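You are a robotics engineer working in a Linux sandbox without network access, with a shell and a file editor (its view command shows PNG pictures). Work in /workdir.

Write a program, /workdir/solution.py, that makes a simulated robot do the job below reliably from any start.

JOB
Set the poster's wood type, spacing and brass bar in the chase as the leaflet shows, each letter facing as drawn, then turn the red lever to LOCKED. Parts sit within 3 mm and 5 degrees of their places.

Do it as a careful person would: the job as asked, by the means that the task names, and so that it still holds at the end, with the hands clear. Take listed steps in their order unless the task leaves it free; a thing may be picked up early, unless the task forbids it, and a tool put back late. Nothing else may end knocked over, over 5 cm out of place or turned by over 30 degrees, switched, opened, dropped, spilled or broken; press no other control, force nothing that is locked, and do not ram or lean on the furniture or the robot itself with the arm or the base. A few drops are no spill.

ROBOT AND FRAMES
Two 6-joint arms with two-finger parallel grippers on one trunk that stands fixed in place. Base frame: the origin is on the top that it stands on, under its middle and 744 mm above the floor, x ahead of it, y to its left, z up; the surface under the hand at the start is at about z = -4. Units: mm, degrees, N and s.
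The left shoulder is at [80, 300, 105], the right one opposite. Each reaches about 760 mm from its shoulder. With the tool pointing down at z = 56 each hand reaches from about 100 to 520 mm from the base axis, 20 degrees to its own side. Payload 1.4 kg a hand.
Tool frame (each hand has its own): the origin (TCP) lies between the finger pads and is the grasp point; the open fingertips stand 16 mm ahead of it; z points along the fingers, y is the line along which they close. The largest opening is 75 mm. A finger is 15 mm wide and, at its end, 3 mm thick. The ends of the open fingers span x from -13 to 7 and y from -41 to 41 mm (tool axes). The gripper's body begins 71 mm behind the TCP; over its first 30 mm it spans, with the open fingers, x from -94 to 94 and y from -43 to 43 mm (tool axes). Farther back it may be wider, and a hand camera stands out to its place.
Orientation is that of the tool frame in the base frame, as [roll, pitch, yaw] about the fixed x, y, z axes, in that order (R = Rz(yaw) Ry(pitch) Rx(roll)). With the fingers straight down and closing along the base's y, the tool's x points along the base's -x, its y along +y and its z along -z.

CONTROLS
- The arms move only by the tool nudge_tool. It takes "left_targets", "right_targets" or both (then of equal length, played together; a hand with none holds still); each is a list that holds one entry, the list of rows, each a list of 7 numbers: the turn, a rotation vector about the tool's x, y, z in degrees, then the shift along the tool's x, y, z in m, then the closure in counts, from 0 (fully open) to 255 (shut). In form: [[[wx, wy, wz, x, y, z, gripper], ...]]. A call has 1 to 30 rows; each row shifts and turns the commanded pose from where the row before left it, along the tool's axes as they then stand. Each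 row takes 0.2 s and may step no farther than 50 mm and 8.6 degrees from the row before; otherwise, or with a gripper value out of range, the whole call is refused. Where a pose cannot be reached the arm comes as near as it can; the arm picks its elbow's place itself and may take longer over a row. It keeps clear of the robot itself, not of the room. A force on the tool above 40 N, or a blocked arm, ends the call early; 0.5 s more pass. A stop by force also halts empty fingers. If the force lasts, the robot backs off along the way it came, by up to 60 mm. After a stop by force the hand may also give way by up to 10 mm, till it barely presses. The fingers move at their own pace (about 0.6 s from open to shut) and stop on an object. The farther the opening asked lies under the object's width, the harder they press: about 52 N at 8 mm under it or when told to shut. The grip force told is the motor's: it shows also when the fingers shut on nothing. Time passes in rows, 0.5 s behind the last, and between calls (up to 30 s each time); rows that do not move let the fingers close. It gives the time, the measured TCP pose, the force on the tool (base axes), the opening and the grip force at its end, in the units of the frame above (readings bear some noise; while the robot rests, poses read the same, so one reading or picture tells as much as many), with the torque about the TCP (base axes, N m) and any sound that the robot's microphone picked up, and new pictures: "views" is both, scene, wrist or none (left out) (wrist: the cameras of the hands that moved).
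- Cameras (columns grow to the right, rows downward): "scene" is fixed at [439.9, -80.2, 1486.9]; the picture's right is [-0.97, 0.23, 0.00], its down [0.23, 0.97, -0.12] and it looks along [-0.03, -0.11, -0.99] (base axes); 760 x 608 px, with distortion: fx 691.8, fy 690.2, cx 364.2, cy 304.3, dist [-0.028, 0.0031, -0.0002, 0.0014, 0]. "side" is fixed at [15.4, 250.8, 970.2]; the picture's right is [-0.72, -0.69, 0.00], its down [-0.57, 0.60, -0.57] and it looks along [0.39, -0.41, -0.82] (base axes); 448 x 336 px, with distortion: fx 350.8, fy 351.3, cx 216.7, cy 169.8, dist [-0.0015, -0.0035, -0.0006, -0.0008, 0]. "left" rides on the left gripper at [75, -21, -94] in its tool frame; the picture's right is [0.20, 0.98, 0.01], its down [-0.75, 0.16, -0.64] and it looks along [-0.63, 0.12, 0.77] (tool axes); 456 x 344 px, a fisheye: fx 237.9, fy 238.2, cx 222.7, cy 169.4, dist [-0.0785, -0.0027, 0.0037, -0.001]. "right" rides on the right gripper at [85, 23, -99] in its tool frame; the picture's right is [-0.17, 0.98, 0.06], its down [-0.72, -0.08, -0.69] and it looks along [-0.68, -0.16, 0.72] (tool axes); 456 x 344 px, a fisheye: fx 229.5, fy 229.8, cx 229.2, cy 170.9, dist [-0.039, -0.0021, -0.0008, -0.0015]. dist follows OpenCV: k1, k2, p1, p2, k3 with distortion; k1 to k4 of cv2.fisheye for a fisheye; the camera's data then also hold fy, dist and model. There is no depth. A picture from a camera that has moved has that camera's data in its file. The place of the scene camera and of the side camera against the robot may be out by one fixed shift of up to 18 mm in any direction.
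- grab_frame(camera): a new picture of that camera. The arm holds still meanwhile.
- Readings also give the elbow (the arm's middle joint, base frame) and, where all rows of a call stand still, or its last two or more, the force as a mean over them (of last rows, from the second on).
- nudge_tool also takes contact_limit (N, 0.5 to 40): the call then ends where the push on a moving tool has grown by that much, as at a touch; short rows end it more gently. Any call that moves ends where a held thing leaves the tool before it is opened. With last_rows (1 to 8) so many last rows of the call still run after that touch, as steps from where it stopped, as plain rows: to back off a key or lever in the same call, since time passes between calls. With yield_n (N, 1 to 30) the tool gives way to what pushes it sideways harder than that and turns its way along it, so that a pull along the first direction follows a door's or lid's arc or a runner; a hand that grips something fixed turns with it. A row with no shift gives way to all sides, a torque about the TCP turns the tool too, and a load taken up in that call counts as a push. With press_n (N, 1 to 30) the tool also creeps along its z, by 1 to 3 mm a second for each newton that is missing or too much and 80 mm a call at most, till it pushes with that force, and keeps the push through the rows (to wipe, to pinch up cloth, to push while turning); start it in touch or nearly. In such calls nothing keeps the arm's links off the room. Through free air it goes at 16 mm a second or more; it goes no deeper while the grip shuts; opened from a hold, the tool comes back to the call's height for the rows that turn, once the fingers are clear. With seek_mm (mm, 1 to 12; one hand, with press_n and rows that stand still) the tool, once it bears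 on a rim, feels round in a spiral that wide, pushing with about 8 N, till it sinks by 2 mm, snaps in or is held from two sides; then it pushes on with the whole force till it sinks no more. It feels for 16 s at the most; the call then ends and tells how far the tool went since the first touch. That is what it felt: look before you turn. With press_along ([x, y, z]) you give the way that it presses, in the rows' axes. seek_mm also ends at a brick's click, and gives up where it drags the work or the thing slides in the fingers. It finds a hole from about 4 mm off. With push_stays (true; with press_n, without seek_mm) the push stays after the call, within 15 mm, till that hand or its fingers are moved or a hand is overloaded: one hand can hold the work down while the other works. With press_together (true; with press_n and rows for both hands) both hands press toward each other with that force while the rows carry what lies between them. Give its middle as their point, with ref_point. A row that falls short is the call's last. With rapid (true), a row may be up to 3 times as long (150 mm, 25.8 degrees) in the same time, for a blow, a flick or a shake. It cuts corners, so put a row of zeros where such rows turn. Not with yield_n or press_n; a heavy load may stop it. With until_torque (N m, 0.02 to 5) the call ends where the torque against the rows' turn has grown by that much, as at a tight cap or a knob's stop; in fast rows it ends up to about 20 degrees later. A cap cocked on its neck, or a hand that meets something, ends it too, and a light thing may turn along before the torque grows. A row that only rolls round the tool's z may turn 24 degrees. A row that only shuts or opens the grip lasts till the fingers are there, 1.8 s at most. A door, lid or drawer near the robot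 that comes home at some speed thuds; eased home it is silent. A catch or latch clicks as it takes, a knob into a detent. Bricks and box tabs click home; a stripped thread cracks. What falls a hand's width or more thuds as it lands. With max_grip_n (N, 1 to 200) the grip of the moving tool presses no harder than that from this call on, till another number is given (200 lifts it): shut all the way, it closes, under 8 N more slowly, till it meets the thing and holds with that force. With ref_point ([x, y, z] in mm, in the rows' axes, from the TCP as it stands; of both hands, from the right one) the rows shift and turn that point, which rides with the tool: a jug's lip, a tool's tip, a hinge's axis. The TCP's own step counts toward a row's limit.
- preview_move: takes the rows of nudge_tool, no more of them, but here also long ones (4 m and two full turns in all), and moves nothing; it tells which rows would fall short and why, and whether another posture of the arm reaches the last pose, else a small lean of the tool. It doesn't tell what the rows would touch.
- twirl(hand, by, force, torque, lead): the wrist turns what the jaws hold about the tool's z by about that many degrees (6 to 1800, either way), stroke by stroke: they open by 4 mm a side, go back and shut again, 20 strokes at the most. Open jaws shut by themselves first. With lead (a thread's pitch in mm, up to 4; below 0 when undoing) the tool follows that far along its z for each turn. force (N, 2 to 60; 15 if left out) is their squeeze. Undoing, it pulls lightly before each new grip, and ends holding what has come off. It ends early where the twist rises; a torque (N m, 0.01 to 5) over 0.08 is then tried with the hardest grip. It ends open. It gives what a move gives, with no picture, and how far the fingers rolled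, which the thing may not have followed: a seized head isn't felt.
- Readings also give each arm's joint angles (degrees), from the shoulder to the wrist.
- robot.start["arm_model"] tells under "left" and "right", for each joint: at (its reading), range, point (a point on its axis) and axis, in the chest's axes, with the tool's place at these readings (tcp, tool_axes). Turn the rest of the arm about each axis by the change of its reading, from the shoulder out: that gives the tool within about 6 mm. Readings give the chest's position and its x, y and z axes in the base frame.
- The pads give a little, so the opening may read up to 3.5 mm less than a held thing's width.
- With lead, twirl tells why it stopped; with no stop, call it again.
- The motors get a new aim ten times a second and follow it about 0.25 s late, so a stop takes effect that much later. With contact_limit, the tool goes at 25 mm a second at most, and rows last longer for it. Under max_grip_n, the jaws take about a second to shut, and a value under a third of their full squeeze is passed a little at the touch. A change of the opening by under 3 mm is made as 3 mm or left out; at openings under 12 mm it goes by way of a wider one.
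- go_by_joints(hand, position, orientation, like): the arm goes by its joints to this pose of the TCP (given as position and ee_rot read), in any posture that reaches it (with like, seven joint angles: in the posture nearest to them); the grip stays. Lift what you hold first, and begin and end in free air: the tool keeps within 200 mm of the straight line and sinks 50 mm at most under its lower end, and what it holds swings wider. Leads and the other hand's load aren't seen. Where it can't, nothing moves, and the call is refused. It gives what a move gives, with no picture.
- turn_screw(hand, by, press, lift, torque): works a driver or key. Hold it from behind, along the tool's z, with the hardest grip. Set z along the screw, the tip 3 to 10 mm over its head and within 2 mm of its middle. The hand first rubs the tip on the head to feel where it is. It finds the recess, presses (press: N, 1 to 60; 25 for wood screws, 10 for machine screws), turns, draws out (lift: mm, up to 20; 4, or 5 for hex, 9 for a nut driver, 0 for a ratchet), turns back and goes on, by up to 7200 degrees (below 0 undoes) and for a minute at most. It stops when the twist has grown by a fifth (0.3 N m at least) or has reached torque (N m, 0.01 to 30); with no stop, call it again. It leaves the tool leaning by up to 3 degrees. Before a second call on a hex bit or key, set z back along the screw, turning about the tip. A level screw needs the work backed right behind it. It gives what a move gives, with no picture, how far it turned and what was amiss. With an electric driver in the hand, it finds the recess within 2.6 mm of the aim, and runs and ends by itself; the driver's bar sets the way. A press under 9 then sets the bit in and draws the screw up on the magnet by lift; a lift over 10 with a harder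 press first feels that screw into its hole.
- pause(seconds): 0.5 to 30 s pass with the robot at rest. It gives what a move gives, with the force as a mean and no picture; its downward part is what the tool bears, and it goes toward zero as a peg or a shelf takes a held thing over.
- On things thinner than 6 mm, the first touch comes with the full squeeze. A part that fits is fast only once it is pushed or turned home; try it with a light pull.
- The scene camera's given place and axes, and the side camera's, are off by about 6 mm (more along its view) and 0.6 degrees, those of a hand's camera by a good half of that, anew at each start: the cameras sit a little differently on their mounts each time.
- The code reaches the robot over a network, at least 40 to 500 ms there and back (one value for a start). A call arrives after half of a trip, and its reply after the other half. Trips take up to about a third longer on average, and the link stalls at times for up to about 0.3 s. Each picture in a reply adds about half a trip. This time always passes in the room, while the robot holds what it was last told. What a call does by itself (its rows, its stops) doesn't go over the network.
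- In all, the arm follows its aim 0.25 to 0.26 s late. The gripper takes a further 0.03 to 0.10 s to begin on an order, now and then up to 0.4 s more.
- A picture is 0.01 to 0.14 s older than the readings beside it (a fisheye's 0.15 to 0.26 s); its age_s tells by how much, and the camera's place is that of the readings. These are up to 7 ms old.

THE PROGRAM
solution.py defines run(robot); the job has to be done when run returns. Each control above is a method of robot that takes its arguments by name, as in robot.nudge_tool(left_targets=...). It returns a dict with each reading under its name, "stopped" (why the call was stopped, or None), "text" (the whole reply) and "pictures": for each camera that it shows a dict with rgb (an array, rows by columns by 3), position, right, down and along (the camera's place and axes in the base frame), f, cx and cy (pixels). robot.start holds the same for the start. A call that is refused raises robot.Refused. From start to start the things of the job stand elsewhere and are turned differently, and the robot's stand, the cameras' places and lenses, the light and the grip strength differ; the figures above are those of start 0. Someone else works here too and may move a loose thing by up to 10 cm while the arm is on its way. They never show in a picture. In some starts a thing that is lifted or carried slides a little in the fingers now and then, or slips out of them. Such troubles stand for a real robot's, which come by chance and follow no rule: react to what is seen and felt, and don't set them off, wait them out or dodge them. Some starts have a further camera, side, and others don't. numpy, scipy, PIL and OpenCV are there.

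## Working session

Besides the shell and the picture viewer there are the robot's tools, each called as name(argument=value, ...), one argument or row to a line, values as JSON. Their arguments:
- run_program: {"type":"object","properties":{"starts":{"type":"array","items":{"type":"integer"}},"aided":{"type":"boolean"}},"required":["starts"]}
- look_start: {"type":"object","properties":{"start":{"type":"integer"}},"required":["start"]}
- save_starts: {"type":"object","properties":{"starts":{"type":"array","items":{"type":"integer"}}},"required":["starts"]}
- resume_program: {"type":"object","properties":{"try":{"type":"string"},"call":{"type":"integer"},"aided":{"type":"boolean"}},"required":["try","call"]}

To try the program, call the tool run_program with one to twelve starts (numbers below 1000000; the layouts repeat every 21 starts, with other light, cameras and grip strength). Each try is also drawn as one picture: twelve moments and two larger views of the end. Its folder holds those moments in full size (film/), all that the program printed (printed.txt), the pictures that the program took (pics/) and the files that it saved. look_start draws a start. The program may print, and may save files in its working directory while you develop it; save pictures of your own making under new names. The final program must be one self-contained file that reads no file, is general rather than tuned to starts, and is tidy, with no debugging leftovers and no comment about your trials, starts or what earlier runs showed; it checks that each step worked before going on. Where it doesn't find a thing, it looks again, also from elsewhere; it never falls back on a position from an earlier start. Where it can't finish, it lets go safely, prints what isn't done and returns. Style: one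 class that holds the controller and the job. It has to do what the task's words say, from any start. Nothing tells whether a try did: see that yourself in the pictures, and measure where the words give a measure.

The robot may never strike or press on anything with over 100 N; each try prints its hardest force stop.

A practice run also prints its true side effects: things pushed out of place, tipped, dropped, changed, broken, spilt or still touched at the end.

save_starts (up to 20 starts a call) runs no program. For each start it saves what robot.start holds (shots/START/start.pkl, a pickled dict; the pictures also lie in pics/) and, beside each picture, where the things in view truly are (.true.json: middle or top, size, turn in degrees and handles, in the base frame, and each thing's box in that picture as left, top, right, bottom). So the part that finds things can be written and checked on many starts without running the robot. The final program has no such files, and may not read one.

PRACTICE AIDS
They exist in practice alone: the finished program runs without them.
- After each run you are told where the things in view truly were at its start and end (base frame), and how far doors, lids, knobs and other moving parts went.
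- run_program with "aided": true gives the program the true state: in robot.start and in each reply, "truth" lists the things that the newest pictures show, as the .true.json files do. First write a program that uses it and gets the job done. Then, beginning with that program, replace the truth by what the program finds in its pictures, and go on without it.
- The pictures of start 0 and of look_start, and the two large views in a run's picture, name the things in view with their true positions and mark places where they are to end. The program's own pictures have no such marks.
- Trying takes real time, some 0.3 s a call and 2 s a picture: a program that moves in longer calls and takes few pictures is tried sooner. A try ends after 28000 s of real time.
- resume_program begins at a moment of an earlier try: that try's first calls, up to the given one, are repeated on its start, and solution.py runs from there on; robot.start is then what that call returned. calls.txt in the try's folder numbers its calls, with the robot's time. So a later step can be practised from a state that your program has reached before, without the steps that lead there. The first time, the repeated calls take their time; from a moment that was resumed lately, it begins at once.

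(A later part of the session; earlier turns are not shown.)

View /workdir/v/a.png

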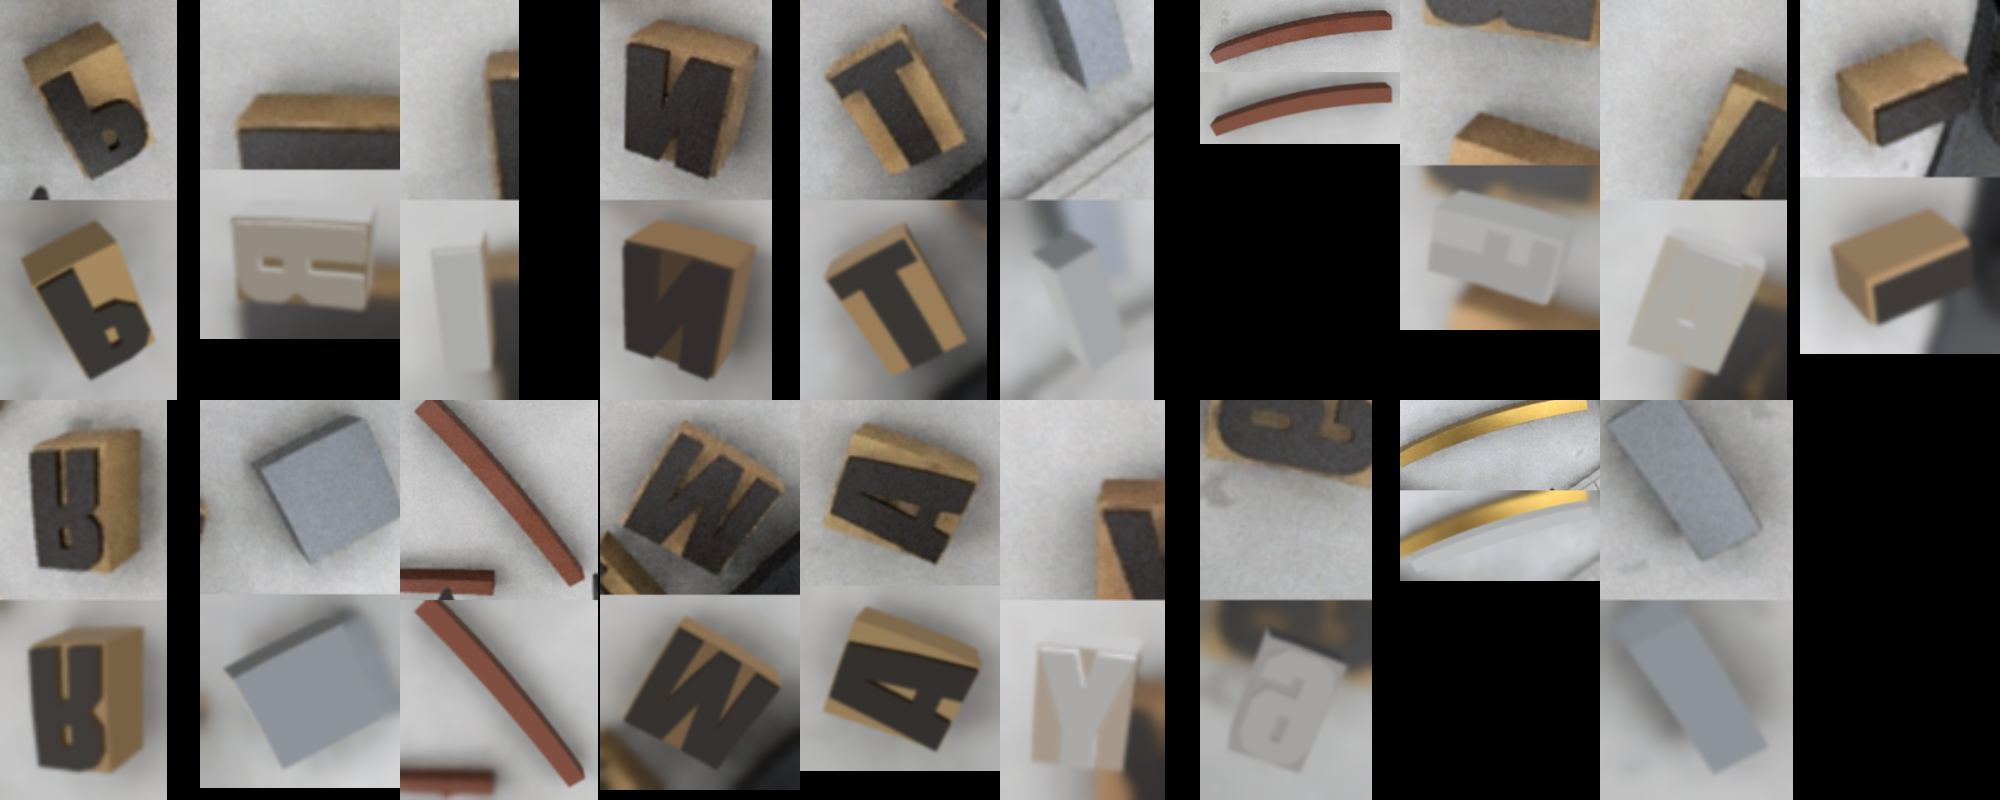

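```bash
cd /workdir && ls && cat geo.py && cat edge.py
```

```text
a1.py
a10.py
a11.py
a2.py
a3.py
a4.py
a5.py
a6.py
a7.py
a8.py
a9.py
cal4.pkl
e1.py
e2.py
e3.py
edge.py
exp_base.py
geo.py
mont.py
parts.py
pics
pv.pkl
runs
shots
solution.py
start0
util.py
v
import numpy as np, cv2
from scipy.spatial.transform import Rotation

JOINTS = [0, 1, 3, 4, 5, 6]

def rot(v):
    return cv2.Rodrigues(np.asarray(v, float).reshape(3, 1))[0]

def rotvec(R):
    return Rotation.from_matrix(R).as_rotvec()

def rz(a):
    c, s = np.cos(a), np.sin(a)
    return np.array([[c, -s, 0], [s, c, 0], [0, 0, 1.0]])

def frame(R=None, p=(0, 0, 0)):
    T = np.eye(4)
    if R is not None:
        T[:3, :3] = R
    T[:3, 3] = p
    return T

def inv(T):
    return frame(T[:3, :3].T, -T[:3, :3].T @ T[:3, 3])

def apply(T, P):
    return np.asarray(P, float) @ T[:3, :3].T + T[:3, 3]

def wrap(a):
    return (a + np.pi) % (2 * np.pi) - np.pi

DOWN = np.diag([-1.0, 1.0, -1.0])

def read_pose(r, h):
    return frame(Rotation.from_euler('xyz', r[h + '_ee_rot'], degrees=True).as_matrix(), r[h + '_position'])

def read_joints(r, h):
    return np.radians(r[h + '_joint angles'])[JOINTS]

def cam_pose(pic):
    R = np.array([pic['right'], pic['down'], pic['along']], float).T
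    U, _, V = np.linalg.svd(R)
    return frame(U @ V, pic['position'])

def make_chain(start, h):
    m = start['arm_model'][h]
    C = frame(np.array(start['chest axes'], float).T, start['chest position'])
    ax = np.array(m['axis'], float)[JOINTS] @ C[:3, :3].T
    U, _, V = np.linalg.svd(np.array(m['tool_axes'], float).T)
    return dict(at=np.radians(m['at'])[JOINTS], range=np.radians(m['range'])[JOINTS],
                point=apply(C, np.array(m['point'], float)[JOINTS]), axis=ax / np.linalg.norm(ax, axis=1)[:, None],
                tool=C @ frame(U @ V, m['tcp']))

def fk_full(ch, q):
    R, p = np.eye(3), np.zeros(3)
    pts, axes = np.zeros((6, 3)), np.zeros((6, 3))
    for j in range(6):
        pts[j], axes[j] = R @ ch['point'][j] + p, R @ ch['axis'][j]
        R = R @ rot(ch['axis'][j] * (q[j] - ch['at'][j]))
        p = pts[j] - R @ ch['point'][j]
    return frame(R, p) @ ch['tool'], pts, axes

def fk(ch, q):
    return fk_full(ch, q)[0]

def jac(T, pts, axes):
    return np.vstack([np.cross(axes, T[:3, 3] - pts).T, axes.T])

def ik(ch, G, q, iters=25):
    q = np.array(q, float)
    W = np.array([1, 1, 1, 200, 200, 200.0])
    for _ in range(iters):
        T, pts, axes = fk_full(ch, q)
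        e = W * np.r_[G[:3, 3] - T[:3, 3], rotvec(G[:3, :3] @ T[:3, :3].T)]
        if np.abs(e).max() < 1e-3:
            return q
        J = jac(T, pts, axes) * W[:, None]
        d = np.linalg.solve(J.T @ J + 1.0 * np.eye(6), J.T @ e)
        q += d * min(1, 0.5 / np.abs(d).max())
    return None

def project(cam, P):
    """camera-frame points -> pixels"""
    P = np.asarray(P, float)
    k = cam['dist']
    if cam['model'] == 'fisheye':
        r = np.hypot(P[..., 0], P[..., 1]) + 1e-12
        t = np.minimum(np.arctan2(r, P[..., 2]), 1.5)
        t2 = t * t
        g = t * (1 + t2 * (k[0] + t2 * (k[1] + t2 * (k[2] + t2 * k[3])))) / r
        x, y = P[..., 0] * g, P[..., 1] * g
    else:
        z = np.maximum(P[..., 2], 1e-6)
        a, b = np.clip(P[..., 0] / z, -1.5, 1.5), np.clip(P[..., 1] / z, -1.5, 1.5)
        r2 = a * a + b * b
        g = 1 + r2 * (k[0] + r2 * (k[1] + r2 * k[4]))
        x = a * g + 2 * k[2] * a * b + k[3] * (r2 + 2 * a * a)
        y = b * g + k[2] * (r2 + 2 * b * b) + 2 * k[3] * a * b
    return np.stack([cam['f'] * x + cam['cx'], cam['fy'] * y + cam['cy']], -1)

def rays(cam, uv):
    uv = np.asarray(uv, float)
    x, y = (uv[..., 0] - cam['cx']) / cam['f'], (uv[..., 1] - cam['cy']) / cam['fy']
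    k = cam['dist']
    if cam['model'] == 'fisheye':
        d = np.hypot(x, y) + 1e-12
        t = d.copy()
        for _ in range(12):
            t2 = t * t
            t = np.minimum(d / (1 + t2 * (k[0] + t2 * (k[1] + t2 * (k[2] + t2 * k[3])))), 1.5)
        s = np.sin(t) / d
        return np.stack([x * s, y * s, np.cos(t)], -1)
    a, b = x.copy(), y.copy()
    for _ in range(8):
        r2 = a * a + b * b
        g = 1 + r2 * (k[0] + r2 * (k[1] + r2 * k[4]))
        a, b = ((x - 2 * k[2] * a * b - k[3] * (r2 + 2 * a * a)) / g,
                (y - k[2] * (r2 + 2 * b * b) - 2 * k[3] * a * b) / g)
    d = np.stack([a, b, np.ones_like(a)], -1)
    return d / np.linalg.norm(d, axis=-1, keepdims=True)

def on_plane(cam, T, uv, z):
    d = rays(cam, uv) @ T[:3, :3].T
    return T[:3, 3] + d * ((z - T[2, 3]) / d[..., 2])[..., None]

def solve(ch, G):
    """joints for a tool pose, elbow up"""
    b = ch['point'][0]
    w = apply(G, [-44, 0, -170])
    az = np.arctan2(w[1] - b[1], w[0] - b[0])
    yaw = np.arctan2(-G[0, 1], G[1, 1])
    s = np.sign(ch['axis'][0][2])
    q = ik(ch, G, [s * az, 0.35, 1.5, 1.2, np.pi / 2, s * wrap(az - yaw)])
    if q is None: return None
    q[5] = wrap(q[5])
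    m = np.radians(1.5)
    if (q < ch['range'][:, 0] + m).any() or (q > ch['range'][:, 1] - m).any(): return None
    return q
from geo import *
from scipy.ndimage import gaussian_filter1d, maximum_filter1d

def twist(x):
    return frame(rot(x[3:6]), x[:3])

def sample(image, uv, border=0):
    uv = np.asarray(uv, np.float32)
    return cv2.remap(image, uv[..., 0], uv[..., 1], cv2.INTER_LINEAR, borderValue=border)

def find_edges(cam, gray, hidden, T, P, along, out, reach, dark):
    """Where the dark-to-light edges lie near the projected points P."""
    u = project(cam, apply(T, P))
    t = project(cam, apply(T, P + 0.1 * along)) - u
    t /= np.linalg.norm(t, axis=1)[:, None] + 1e-12
    n = np.c_[-t[:, 1], t[:, 0]]
    n *= np.sign((n * (project(cam, apply(T, P + 0.1 * out)) - u)).sum(1))[:, None]
    s = np.arange(-reach - 4, reach + 4.01, 0.5)
    line = u[:, None] + n[:, None] * s[None, :, None]
    profile = sum(sample(gray, line + k * t[:, None]) for k in (-1, 0, 1)) / 3
    bad = maximum_filter1d(sample(hidden, line, 1) > 0, 11, axis=1)
    slope = 2 * gaussian_filter1d(profile, 1.6, axis=1, order=1)
    score = np.where(bad | (np.roll(profile, 6, axis=1) > dark), 0, slope)
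    score[:, :7] = score[:, -7:] = 0
    i, r = np.clip(score.argmax(1), 1, len(s) - 2), np.arange(len(u))
    a, b, c = slope[r, i - 1], slope[r, i], slope[r, i + 1]
    ok = (score[r, i] > 0.07 * dark) & (b >= a) & (b >= c)
    shift = s[i] + 0.25 * (a - c) / np.minimum(a - 2 * b + c, -1e-9)
    free = ~bad[:, len(s) // 2]
    return u + n * shift[:, None], n, ok & free, free

def pose_jacobian(cam, T, P):
    """pixels per shift and turn of the object, in its own frame: (n, 2, 6)"""
    Q = apply(T, P)
    u = project(cam, Q)
    A = np.stack([(project(cam, Q + 0.01 * T[:3, k]) - u) / 0.01 for k in range(3)], -1)
    return u, np.concatenate([A, np.cross(P[:, None], A)], -1)
```

```bash
cd /workdir && cat parts.py && cat exp_base.py && cat util.py
```

```text
from edge import *
# width, depth, height of the body, in units
SIZE = {'P': (25.5, 40, 19.5), 'R': (28.3, 40, 19.5), 'I': (14.1, 40, 19.5), 'N': (31.1, 40, 19.5),
        'T': (27.0, 40, 19.5), 'F': (22.7, 40, 19.5), 'A': (32.6, 40, 19.5), 'M': (39.7, 40, 19.5),
        'Y': (29.7, 40, 19.5), '9': (24.1, 40, 19.5), 'narrow': (16.6, 40, 14.1), 'wide': (44.9, 40, 14.1),
        'reglet': (142.8, 12, 14.1), 'bar': (142.8, 11, 14.1)}
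RELIEF = 2.5
H=19.2
GLYPH = {
 'I': [[(-6.1,-H),(-6.1,H),(6.1,H),(6.1,-H)]],
 'T': [[(-12.4,H),(12.4,H),(12.4,11.6),(5.6,11.6),(5.6,-H),(-5.6,-H),(-5.6,11.6),(-12.4,11.6)]],
 'F': [[(10.4,-H),(-.6,-H),(-.6,-2.3),(-9.3,-2.3),(-9.3,5.3),(-.6,5.3),(-.6,11.6),(-10.4,11.6),(-10.4,H),(10.4,H)]],
 'R': [[(13.4,H),(13.4,-H),(2.3,-H),(2.3,-2.8),(-2.3,-3.2),(-2.3,-H),(-13.2,-H),(-13,-4),(-9,.5),(-13,5),(-13,13),(-10,17.5),(-4,H)],[(-2.3,4.5),(2.3,4.5),(2.3,11.7),(-2.3,11.7)]],
 'P': [[(12,H),(12,-H),(1,-H),(1,-3.5),(-6,-3),(-11.5,2),(-12,12),(-9,17.5),(-3,H)],[(-2.5,4),(1,4),(1,11.7),(-2.5,11.7)]],
 'N': [[(-14.7,-H),(-14.7,H),(-4.7,H),(-4.7,1),(4.5,H),(14.7,H),(14.7,-H),(4.7,-H),(4.7,-1),(-4.5,-H)]],
 'A': [[(-15.4,-H),(-9.3,H),(9.3,H),(15.4,-H),(4.2,-H),(3.2,-13),(-3.2,-13),(-4.2,-H)],[(-2.5,-5.7),(2.5,-5.7),(0,12)]],
 'M': [[(-19,-H),(-19,H),(-4,H),(0,-1),(4,H),(19,H),(19,-H),(10,-H),(10,6),(4,-H),(-4,-H),(-10,6),(-10,-H)]],
 'Y': [[(-14,H),(-3,H),(0,8),(3,H),(14,H),(5.3,-6),(5.3,-H),(-5.3,-H),(-5.3,-6)]],
 '9': [[(-11,11),(-8,17),(0,H),(8,17),(11,11),(11,0),(8,-4.5),(-1.5,-4),(-1.5,-11),(1.5,-11),(2,-7.5),(11,-7.5),(10.5,-14),(6,-18.3),(-3,-H),(-8.5,-17),(-11,-11)],[(-1.7,2.5),(1.7,2.5),(1.7,11.5),(-1.7,11.5)]],
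}
FINE = 4
CORNERS = np.array([[1, -1], [1, 1], [-1, 1], [-1, -1.0]])
NORMALS = np.array([[1, 0, 0], [0, 1, 0], [-1, 0, 0], [0, -1, 0.0]])

def lift(xy, z):
    xy = np.asarray(xy, float)
    return np.concatenate([xy, np.full(xy.shape[:-1] + (1,), z)], -1)

def dense(P, n):
    t = np.arange(n)[:, None] / n
    return (P[:, None] * (1 - t) + np.roll(P, -1, 0)[:, None] * t).reshape(-1, 3)

def box_corners(kind):
    w, d, h = SIZE[kind]
    c = CORNERS * [w / 2, d / 2]
    return np.vstack([lift(c, 0), lift(c, h + RELIEF * (kind in GLYPH))])

def faces(kind, eye):
    """(label, rings) from back to front; labels: 1, 2 sides, 3 top, 4 glyph side, 5 glyph face."""
    w, d, h = SIZE[kind]
    c, n = CORNERS * [w / 2, d / 2], 12 if w > 100 else 3
    out = []
    for k in range(4):
        if eye @ NORMALS[k] > (w, d)[k % 2] / 2:
            a, b = c[k], c[(k + 1) % 4]
            out.append((1 + k % 2, [dense(np.array([[*a, 0], [*b, 0], [*b, h], [*a, h]]), n)]))
    out.append((3, [dense(lift(c, h), n)]))
    if kind in GLYPH:
        rings = [dense(lift(r, h), 2) for r in GLYPH[kind]]
        out += [(5 if t == 1 else 4, [r + [0, 0, RELIEF * t] for r in rings]) for t in (0, 0.5, 1)]
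    return out

def render(to_pixels, polygons, shape, fine=FINE):
    """Share of each pixel that each of the five labels covers."""
    label = np.zeros((shape[0] * fine, shape[1] * fine), np.uint8)
    rings = [r for _, rs in polygons for r in rs]
    uv = np.round(((np.clip(to_pixels(np.vstack(rings)), -3000, 3000) + 0.5) * fine - 0.5) * 16).astype(np.int32)
    uv = iter(np.split(uv, np.cumsum([len(r) for r in rings])[:-1]))
    for value, rs in polygons:
        cv2.fillPoly(label, [next(uv) for _ in rs], value, shift=4)
    return np.stack([cv2.resize(cv2.compare(label, k, cv2.CMP_EQ), shape[::-1], interpolation=cv2.INTER_AREA)
                     for k in range(1, 6)], -1).astype(np.float32) / 255

def blur(image, sigma):
    return cv2.GaussianBlur(image, (0, 0), sigma) if sigma > 0 else image

def window(view, T, kind, pad):
    uv = project(view, apply(T, dense(box_corners(kind), 4)))
    size = view['rgb'].shape[1::-1]
    lo = np.clip(uv.min(0) - pad, 0, size).astype(int)
    hi = np.clip(uv.max(0) + pad, 0, size).astype(int)
    return lo, hi

def compare(view, T, kind, soft, win=None):
    """Draws the part at T (camera from part) in its best colours: picture, drawing, weights."""
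    lo, hi = win or window(view, T, kind, 8 + 4 * soft)
    if (hi - lo).min() < 8:
        return None
    crop = np.s_[lo[1]:hi[1], lo[0]:hi[0]]
    raw, free = view['image'][crop], 1 - view['hidden'][crop]
    sharp = render(lambda P: project(view, apply(T, P)) - lo, faces(kind, inv(T)[:3, 3]), raw.shape[:2])
    cover = blur(sharp, view['blur'])
    body = cover.sum(2)
    outside = (blur(body, 0.7) < 0.03) * free + 1e-6
    ground = blur(raw * outside[..., None], 2.5) / blur(outside, 2.5)[..., None]
    weight = free * (blur(body, 0.7 + soft) > 0.02)
    use = weight > 0
    if use.sum() < 30:
        return None
    A, y, w = cover[use], (raw - (1 - body)[..., None] * ground)[use], np.ones(use.sum(), np.float32)
    for _ in range(2):
        colours = np.linalg.solve(A.T @ (A * w[:, None]) + 0.01 * np.eye(5), A.T @ (y * w[:, None]))
        w = 1 / (1 + ((A @ colours - y) ** 2).sum(1) / 0.15 ** 2)
    colours = np.clip(colours, 0, 2).astype(np.float32)
    drawn = cover @ colours + (1 - body)[..., None] * ground
    return dict(lo=lo, raw=raw, drawn=drawn, use=use, free=free, cover=cover, colours=colours, ground=ground)

def fit_part(view, T, kind, sigma, softs=(2.5, 2.5, 1.5, 1.5, 0.7, 0.7, 0.7, 0.7)):
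    """Refines T (camera from part, in units); sigma is the trust in the guess, in the part's axes."""
    T0, x, prior = T, np.zeros(6), np.diag(1 / np.square(sigma))
    half = box_corners(kind)[5]
    for soft in softs:
        c = compare(view, T, kind, soft)
        if c is None:
            return None
        use = c['use']
        error = blur((c['drawn'] - c['raw']) * c['free'][..., None], soft)[use]
        gy, gx = np.gradient(blur(c['drawn'], soft), axis=(0, 1))
        v, u = np.nonzero(use)
        eye, d = inv(T)[:3, 3], rays(view, np.c_[u, v] + c['lo']) @ T[:3, :3] + 1e-9
        low = half * [-1, -1, 0]
        a, b = (low - eye) / d, (half - eye) / d
        t = np.minimum(np.minimum(a, b).max(1), np.maximum(a, b).min(1))
        flow = pose_jacobian(view, T, np.clip(eye + d * t[:, None], low, half))[1]
        J = -(gx[use][:, :, None] * flow[:, None, 0] + gy[use][:, :, None] * flow[:, None, 1]).reshape(-1, 6)
        e2 = (error ** 2).sum(1)
        noise = np.median(e2) + 1e-5
        w = np.repeat(1 / (1 + e2 / (9 * noise)), 3) / (noise * (4 + 12 * soft ** 2))
        info = J.T @ (J * w[:, None])
        x -= np.linalg.solve(info + prior, J.T @ (w * error.ravel()) + prior @ x)
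        T = T0 @ twist(x)
    c = compare(view, T, kind, 0.7)
    if c is None:
        return None
    c.update(T=T, info=info, kind=kind, x=x,
             misfit=np.sqrt((blur((c['drawn'] - c['raw']) * c['free'][..., None], 0.7)[c['use']] ** 2).mean()))
    return c
import pickle
class Exp:
    def __init__(s, robot):
        s.robot=robot; s.r=robot.start; s.log=[dict(tag='start',r=robot.start)]
        s.ch={h:make_chain(robot.start,h) for h in ('left','right')}
        s.cmd={h:read_pose(s.r,h) for h in s.ch}
        s.qc={h:ik(s.ch[h],s.cmd[h],read_joints(s.r,h)) for h in s.ch}
        s.g={h:0 for h in s.ch}
    def qm(s,h): return ik(s.ch[h],read_pose(s.r,h),read_joints(s.r,h))
    def send(s,h,Ts,tag='',**k):
        rows=[];c=s.cmd[h]
        for T in Ts:
            D=inv(c)@T; rows.append([*map(float,np.degrees(rotvec(D[:3,:3]))),*map(float,D[:3,3]/1000),s.g[h]]); c=T
        views=k.pop('views','none')
        for i in range(0,len(rows),30):
            s.r=s.robot.nudge_tool(**{h+'_targets':[rows[i:i+30]]},views=views if i+30>=len(rows) else 'none',**k)
        s.cmd[h]=c; s.qc[h]=ik(s.ch[h],c,read_joints(s.r,h))
        s.log.append(dict(tag=tag,h=h,r=s.r,cmd=c,qc=s.qc[h],qm=s.qm(h),g=s.g[h]))
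        extra=[l for l in s.r['text'].split('\n') if not l.startswith(('left_','right_','chest','t:','left joints','right joints'))]
        print(tag,h,np.round(c[:3,3],1),np.round(read_pose(s.r,h)[:3,3]-c[:3,3],1),np.round(np.degrees(s.qm(h)-s.qc[h]),2),s.r[h+'_ft_force'],s.r[h+'_gripper_width'],s.r['stopped'],extra)
        return s.r
    def goq(s,h,q,still=2,**k):
        q0=s.qc[h]; n=1
        while True:
            Ts=[fk(s.ch[h],q0+(q-q0)*i/n) for i in range(n+1)]
            D=[inv(a)@b for a,b in zip(Ts,Ts[1:])]
            if all(np.linalg.norm(d[:3,3])<35 and np.linalg.norm(rotvec(d[:3,:3]))<np.radians(8) for d in D): break
            n+=1
        return s.send(h,Ts[1:]+[Ts[-1]]*still,**k)
    def go(s,h,p,yaw=0,tilt=(0,0),**k):
        G=frame(rot([*np.radians(tilt),0])@rz(np.radians(yaw))@DOWN,p)
        q=solve(s.ch[h],G)
        if q is None: print('no ik',p,yaw,tilt); return None
        return s.goq(h,q,**k)
    def save(s): pickle.dump(s.log,open('log.pkl','wb'))
import pickle, numpy as np, cv2, glob
from PIL import Image
def load(n):
    return pickle.load(open(glob.glob(f'/workdir/runs/{n:03d}_*')[0]+'/log.pkl','rb'))
def sheet(ims,out,cols=3):
    h=max(i.shape[0] for i in ims);w=max(i.shape[1] for i in ims)
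    W=np.zeros((h*((len(ims)+cols-1)//cols),w*cols,3),np.uint8)
    for k,i in enumerate(ims):
        if i.ndim==2: i=np.dstack([i]*3)
        W[(k//cols)*h:(k//cols)*h+i.shape[0],(k%cols)*w:(k%cols)*w+i.shape[1]]=np.clip(i,0,255)
    Image.fromarray(W).save(out)
def up(im,s): return cv2.resize(im,None,fx=s,fy=s,interpolation=cv2.INTER_CUBIC)
def gam(im,g=0.6): return (255*(im/255.)**g).astype(np.uint8)
def dots(im,uv,s,col=(0,255,0),r=1):
    for p in np.asarray(uv).reshape(-1,2):
        if np.isfinite(p).all() and abs(p).max()<1e4: cv2.circle(im,(int(((p[0]+.5)*s-.5)*16),int(((p[1]+.5)*s-.5)*16)),int(r*16),col,-1,cv2.LINE_AA,4)
def text(im,t,p=(3,14),col=(255,255,0),sc=0.45): cv2.putText(im,str(t),(int(p[0]),int(p[1])),0,sc,col,1,cv2.LINE_AA); return im
```

View /workdir/start0/pics/000_scene.png

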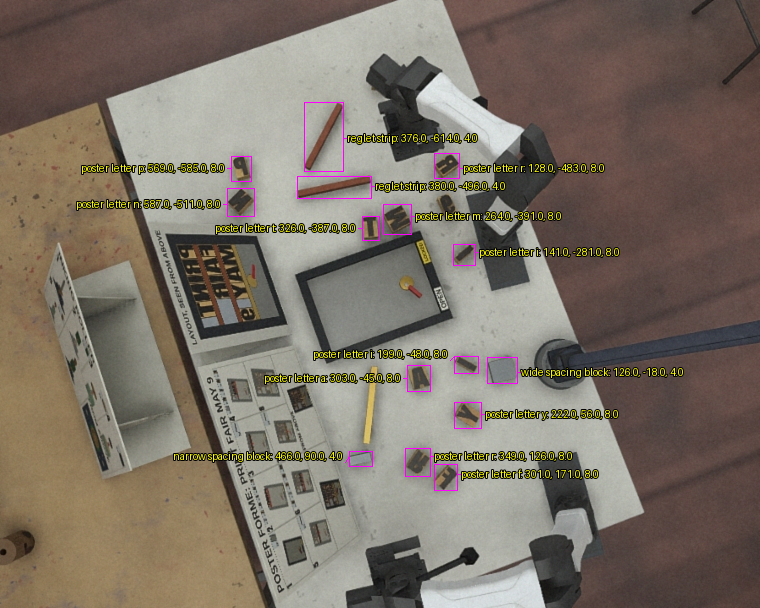

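```bash
cd /workdir && cat a2.py a9.py a5.py a11.py a10.py; ls v | head -80
```

```text
from util import *; from geo import *
from scipy.optimize import least_squares
from scipy.ndimage import map_coordinates, gaussian_filter1d
def grip_mask(ims):
    g=np.percentile(np.array([cv2.GaussianBlur(i.mean(2),(0,0),1) for i in ims]),90,axis=0)
    return cv2.dilate((g<105).astype(np.uint8),np.ones((5,5),np.uint8))>0
# edge id: side k (0 far,1 left,2 near,3 right), outer flag, low flag, param t
N=np.array([[1,0,0],[0,1,0],[-1,0,0],[0,-1,0.]])
def pts(g,ids):
    a,b,wa,wb,h,z0=g
    k,outer,low,t=ids[:,0].astype(int),ids[:,1],ids[:,2],ids[:,3]
    n=N[k]; tt=N[(k+1)%4]
    A=a+outer*wa; B=b+outer*wb
    d=np.where(k%2==0,A,B); l=np.where(k%2==0,B,A)
    P=n*d[:,None]+tt*(l*t)[:,None]; P[:,2]=np.where(low>0,z0*outer,h)
    return P,tt,n*(2*outer-1)[:,None]
def ids_for(g,c):
    a,b,wa,wb,h,z0=g; out=[]
    for k in range(4):
        for outer in (0,1):
            d=(a+outer*wa) if k%2==0 else (b+outer*wb)
            vis=(c@N[k]-d)*(2*outer-1)>0
            for t in np.linspace(-.9,.9,30 if k%2==0 else 44):
                if k==2 and abs(t)>0.22 and not vis: continue
                out.append((k,outer,vis,t))
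    return np.array(out,float)
def measure(pic,gray,mask,T,g,rng):
    ids=ids_for(g,T[:3,3]); P,t,n=pts(g,ids); Ti=inv(T)
    u=project(pic,apply(Ti,P)); ut=project(pic,apply(Ti,P+t*.1))-u; un=project(pic,apply(Ti,P+n*.1))-u
    nn=np.c_[-ut[:,1],ut[:,0]]; nn/=np.linalg.norm(nn,axis=1)[:,None]; nn*=np.sign((nn*un).sum(1))[:,None]
    s=np.arange(-rng-3,rng+3.01,.5); tn=np.c_[-nn[:,1],nn[:,0]]
    Q=u[:,None,None]+nn[:,None,None]*s[None,:,None,None]+tn[:,None,None]*np.array([-1,0,1.])[None,None,:,None]
    pr=map_coordinates(gray,[Q[...,1],Q[...,0]],order=1).mean(2)
    bad=map_coordinates(mask.astype(float),[Q[...,1],Q[...,0]],order=0,cval=1).max(2)>0
    from scipy.ndimage import maximum_filter1d
    bad=maximum_filter1d(bad,9,axis=1)
    d=gaussian_filter1d(pr,1.6,axis=1,order=1)*2
    dark=np.roll(pr,5,axis=1)<85
    sc=np.where(bad|~dark,0,d); sc[:,:6]=0; sc[:,-6:]=0
    i=np.clip(sc.argmax(1),1,len(s)-2); r=np.arange(len(i))
    y0,y1,y2=d[r,i-1],d[r,i],d[r,i+1]
    ok=(sc[r,i]>8)&(y1>=y0)&(y1>=y2)&~bad[:,len(s)//2]
    off=s[i]+.5*.5*(y0-y2)/(y0-2*y1+y2-1e-9)
    return ids[ok],(u+nn*off[:,None])[ok],nn[ok]
def dT(x): return frame(rot(x[3:]),x[:3])
def res(pic,T,g,m,bias=0):
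    return ((project(pic,apply(inv(T),pts(g,m[0])[0]))-m[1])*m[2]).sum(1)+bias
def fit(pic,mask,T,g,rngs=(25,16,8,4,3)):
    gray=pic['rgb'].astype(float).mean(2); T0=T; x=np.zeros(6)
    for rng in rngs:
        m=measure(pic,gray,mask,T,g,rng)
        x=least_squares(lambda x:np.r_[res(pic,T0@dT(x),g,m),x[:3]/20,x[3:]/.15],x,loss='cauchy',f_scale=max(rng/6,.5),x_scale=[1,1,1,.005,.005,.005]).x
        T=T0@dT(x)
    return T,m
if __name__=='__main__':
    L=load(4); C=[l for l in L if l['tag']=='cal']; pics=[l['r']['pictures']['right'] for l in C]
    mask=grip_mask([p['rgb'] for p in pics])
    W=frame(rz(np.radians(6)),[355,-236,-2]); g=np.array([124,82.5,19,19,16,0.]); bias=0
    Ts=[inv(W)@cam_pose(p) for p in pics]
    for it in range(3):
        F=[fit(p,mask,T,g,(25,16,8,4,3) if it==0 else (8,4,3)) for p,T in zip(pics,Ts)]
        Ts=[f[0] for f in F]
        from scipy.sparse import lil_matrix
        ns=np.cumsum([0]+[len(f[1][0]) for f in F])
        def fun(x): return np.concatenate([res(p,f[0]@dT(x[7+6*i:13+6*i]),x[:6],f[1],x[6]) for i,(p,f) in enumerate(zip(pics,F))])
        x=np.r_[g,bias,np.zeros(6*len(F))]
        for k in range(6):
            r=fun(x); J=np.zeros((len(r),len(x)))
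            for j in range(7): d=np.zeros(len(x)); d[j]=1e-4; J[:,j]=(fun(x+d)-r)/1e-4
            for j in range(6):
                d=np.zeros(len(x)); d[7+j::6]=1e-5; c=(fun(x+d)-r)/1e-5
                for i in range(len(F)): J[ns[i]:ns[i+1],7+6*i+j]=c[ns[i]:ns[i+1]]
            w=1/(1+(r/.5)**2); H=J.T@(J*w[:,None])+1e-6*np.eye(len(x)); H[1,1]+=1e9
            x-=np.linalg.solve(H,J.T@(w*r))
        g=x[:6];bias=x[6]; Ts=[T@dT(x[7+6*i:13+6*i]) for i,T in enumerate(Ts)]
        print(np.round(x[:7],2),np.median(abs(r)))
    print([ (len(f[1][0]),round(float(np.mean(abs(res(p,T,g,f[1],bias))<.7)),2)) for p,T,f in zip(pics,Ts,F)])
    pickle.dump((Ts,g,bias,[f[1] for f in F]),open('cal4.pkl','wb'))
    for l,p,T in list(zip(C,pics,Ts))[:12]:
        D=W@T@inv(cam_pose(p)); tool=read_pose(l['r'],'right')
        print(np.round(np.degrees(l['qm'])),np.round((D@tool)[:3,3]-tool[:3,3],1),np.round(np.degrees(rotvec(D[:3,:3])),2))
from util import *; from edge import *
import os
np.set_printoptions(suppress=True,linewidth=200,precision=2)
D=[]
for s in sorted(map(int,os.listdir('shots'))):
    d=pickle.load(open(f'shots/{s}/start.pkl','rb'))
    for h in('left','right'):
        p=d['pictures'][h]; gray=p['rgb'].astype(np.float32).mean(2)
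        D.append(dict(s=s,h=h,p=p,gray=gray,white=np.percentile(gray[20:200,100:350],75),T=inv(cam_pose(p))@read_pose(d,h),x=np.zeros(6)))
# outer polyline (x,t,z) x3 ; inner polyline (x,z) x3 ; y0
g0=np.array([6.8,2.5,15.5, 8.9,6.2,-14, 11.3,15.3,-42,  -5.5,15.6, -17,2.7, -48,-45, 37.5,0,0,0]); sg=np.array([2,1,2,3,3,3,3,3,.01, 2,.3,3,3,5,.01,.01,1,1,1])
def model(g):
    O=g[:9].reshape(3,3); I=np.c_[g[9:15:2],g[16:19],g[10:15:2]]; P=[];A=[];N=[]
    for sgn in(1,-1):
        for a,b,n,o,lo,hi in((O[0],O[1],10,(0,1,0),.08,.92),(O[1],O[2],12,(0,1,0),.08,.85),(I[0],I[1],4,(0,-1,0),.25,.8),(I[1],I[2],16,(0,-1,0),.05,.9),(O[0]*[1,0,1],O[0],2,(0,0,1),.3,.5)):
            t=np.linspace(lo,hi,n)[:,None]; m=np.array([1,sgn,1])
            P.append((a+(b-a)*t+[0,g[15],0])*m); A.append(np.tile((b-a)/np.linalg.norm(b-a)*m,(n,1))); N.append(np.tile(np.array(o)*m,(n,1)))
    return np.vstack(P),np.vstack(A),np.vstack(N)
g=g0.copy(); pr=np.diag(1/np.array([3,3,3,.006,.006,.006])**2)
for it,reach in enumerate((14,10,7,5,4,3,3,2,2,2)):
    P,A,N=model(g); n=len(g); H=np.zeros((n+6*len(D),)*2); b=np.zeros(len(H)); H[:n,:n]=np.diag(1/sg**2); b[:n]=(g-g0)/sg**2; R=[]
    dP=np.stack([(model(g+1e-3*np.eye(n)[k])[0]-P)/1e-3 for k in range(n)],-1)
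    for i,d in enumerate(D):
        c=frame(None,inv(d['T'])[:3,3]); T=d['T']@c@twist(d['x'])@inv(c); d['Tf']=T
        m,nn,ok,_=find_edges(d['p'],d['gray'],np.zeros_like(d['gray']),T,P,A,N,reach,.5*d['white'])
        ok&=sample(d['gray'],(m+4*nn)[None])[0]>.6*d['white']
        u,J=pose_jacobian(d['p'],T@c,P-c[:3,3]); J=np.einsum('ni,nij->nj',nn,J); r=((u-m)*nn).sum(1)-.17
        Jg=np.einsum('ni,nik->nk',J[:,:3],dP); s=max(reach/8,.3); w=ok/(1+(r/s)**2)/s**2
        idx=np.r_[:n,n+6*i:n+6*i+6]; JJ=np.c_[Jg,J]; H[np.ix_(idx,idx)]+=JJ.T@(JJ*w[:,None]); b[idx]+=JJ.T@(w*r)
        k=idx[n:]; H[np.ix_(k,k)]+=pr; b[k]+=pr@d['x']; R.append(np.where(ok,r,np.nan))
    dx=-np.linalg.solve(H,b); g+=dx[:n]
    for i,d in enumerate(D): d['x']+=dx[n+6*i:n+6*i+6]
print(g,np.nanmedian(np.abs(R))); print(np.sqrt(np.diag(np.linalg.inv(H)))[:n]); print(np.nanmedian(R,0))
X=np.array([d['x'] for d in D]); print(X.mean(0),X.std(0)*[1,1,1,57,57,57],np.abs(X).max(0)); print([ (d['h'],inv(d['T'])[:3,3],inv(d['Tf'])[:3,3], (d['T']@inv(d['Tf']))[:3,3]) for d in D[:2]])

from a2 import *
L=load(4); ch=make_chain(L[0]['r'],'right')
A=[l for l in L[1:] if 'right' in l['r']['pictures']]
dq=np.radians([ 0.01,-0.46+.2,-0.14+.05,2.89+.06,-0.44,-2.41]); dM=dT(np.r_[-2.91,-1.67,-6.66,np.radians([-0.18,-0.18,-0.06])])
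def campose(l):
    p=l['r']['pictures']['right']
    return fk(ch,l['qm']+dq)@inv(read_pose(l['r'],'right'))@cam_pose(p)@dM
mask=grip_mask([l['r']['pictures']['right']['rgb'] for l in A])
things=[t for t in L[0]['r']['truth'] if 'letter' in t['name']]+[dict(name='9',centre=[155,-393,8],yaw=-170)]
if __name__=='__main__':
  ims=[]
  for t in things:
    O=frame(rz(np.radians(t['yaw'])),[*t['centre'][:2],26])
    X,Y=np.meshgrid(np.arange(-35,35,.33),np.arange(35,-35,-.33))
    P=apply(O,np.stack([X,Y,0*X],-1)); c=[]
    for l in A:
        p=l['r']['pictures']['right']; uv=project(p,apply(inv(campose(l)),P)).astype(np.float32)
        if cv2.remap(mask.astype(np.uint8),uv[50:-50,50:-50,0],uv[50:-50,50:-50,1],0,borderValue=1).any(): continue
        J=np.array([uv[100,110]-uv[100,100],uv[110,100]-uv[100,100]])
        c.append((np.linalg.svd(J)[1][1],cv2.remap(p['rgb'],uv[...,0],uv[...,1],cv2.INTER_CUBIC)))
    c.sort(key=lambda a:-a[0])
    ims+=[text(gam(a[1]),t['name'][-1]+' %.1f'%a[0]) for a in c[:2]]
  sheet(ims,'v/a.png',8)
from a5 import campose,mask,things,load,ch
from util import *; import parts; from parts import *
np.set_printoptions(suppress=True,linewidth=200,precision=2)
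S=1.143
A=[l for n in (4,5) for l in load(n)[1:] if 'right' in l['r']['pictures'] and l['g']==0 and l['h']=='right']
def mk(l):
    v=dict(l['r']['pictures']['right']); im=v['rgb'].astype(np.float32); g=im.mean(2)
    white=im[(g>np.percentile(g[~mask],60))&(g<np.percentile(g[~mask],90))].mean(0)
    v.update(image=im/white,hidden=mask.astype(np.float32),blur=.8); 
    b=frame(None,ch['point'][0]); v['C']=b@frame(rz(np.radians(1.45)))@inv(b)@campose(l); return v
V=[mk(l) for l in A]
T4=load(4)[0]['r']['truth']
def kind(n): return n[-1].upper() if len(n)<2 or 'letter' in n else n.split()[0]
things=[dict(k=kind(t['name']),c=t['centre'],yaw=t['yaw']) for t in T4]+[dict(k='9',c=[157,-392],yaw=-82),dict(k='bar',c=[417,-12],yaw=70),dict(k='narrow',c=[146,-558],yaw=112)]
out=[];ims=[]
for t in things:
    O=frame(rz(np.radians(t['yaw'])),[*t['c'][:2],2.5]); c=[]
    for v in V:
        T=inv(v['C'])@O; T[:3,3]/=S
        uv=project(v,apply(T,dense(box_corners(t['k']),4)))
        if sample(v['hidden'],uv[None],1).mean()>(.02 if t['k'] in GLYPH else .15): continue
        c.append((np.linalg.norm(T[:3,3]),v,T))
    c.sort(key=lambda a:a[0]); R=[]
    for d,v,T in c[:5]:
        if d>c[0][0]*1.35: break
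        F=[fit_part(v,T@frame(None,[a,b,0]),t['k'],[8,8,4,.02,.02,.1]) for a,b in((0,0),(3,0),(-3,0),(0,3),(0,-3))]
        f=min(F,key=lambda f:f['misfit']); out.append((t['k'],v,f['T'])); R.append(f)
    if R:
        print(t['k'],[round(float(f['misfit']),3) for f in R],R[0]['x'][:3])
        f=R[0]; im=np.vstack([f['raw'],f['drawn']])*200; ims.append(cv2.resize(im,None,fx=min(200/im.shape[1],400/im.shape[0]),fy=min(200/im.shape[1],400/im.shape[0])))
sheet(ims,'v/a.png',10); pickle.dump(out,open('pv.pkl','wb'))
from util import *; from geo import *
def topview(pic,T,z,x0,x1,y0,y1,res):
    X,Y=np.meshgrid(np.arange(x1,x0,-res),np.arange(y1,y0,-res),indexing='ij')
    uv=project(pic,apply(inv(T),np.stack([X,Y,np.full_like(X,z,dtype=float)],-1))).astype(np.float32)
    return cv2.remap(pic['rgb'],uv[...,0],uv[...,1],cv2.INTER_CUBIC)
ims=[]
for f in sorted(glob.glob('runs/*'))[3:]:
    L=pickle.load(open(f+'/log.pkl','rb')); pic=L[4]['r']['pictures']['scene']
    ims.append(text(topview(pic,cam_pose(pic),15,-150,850,-850,850,2.6),f))
sheet(ims,'v/a.png',3)
a.png
b.png
```

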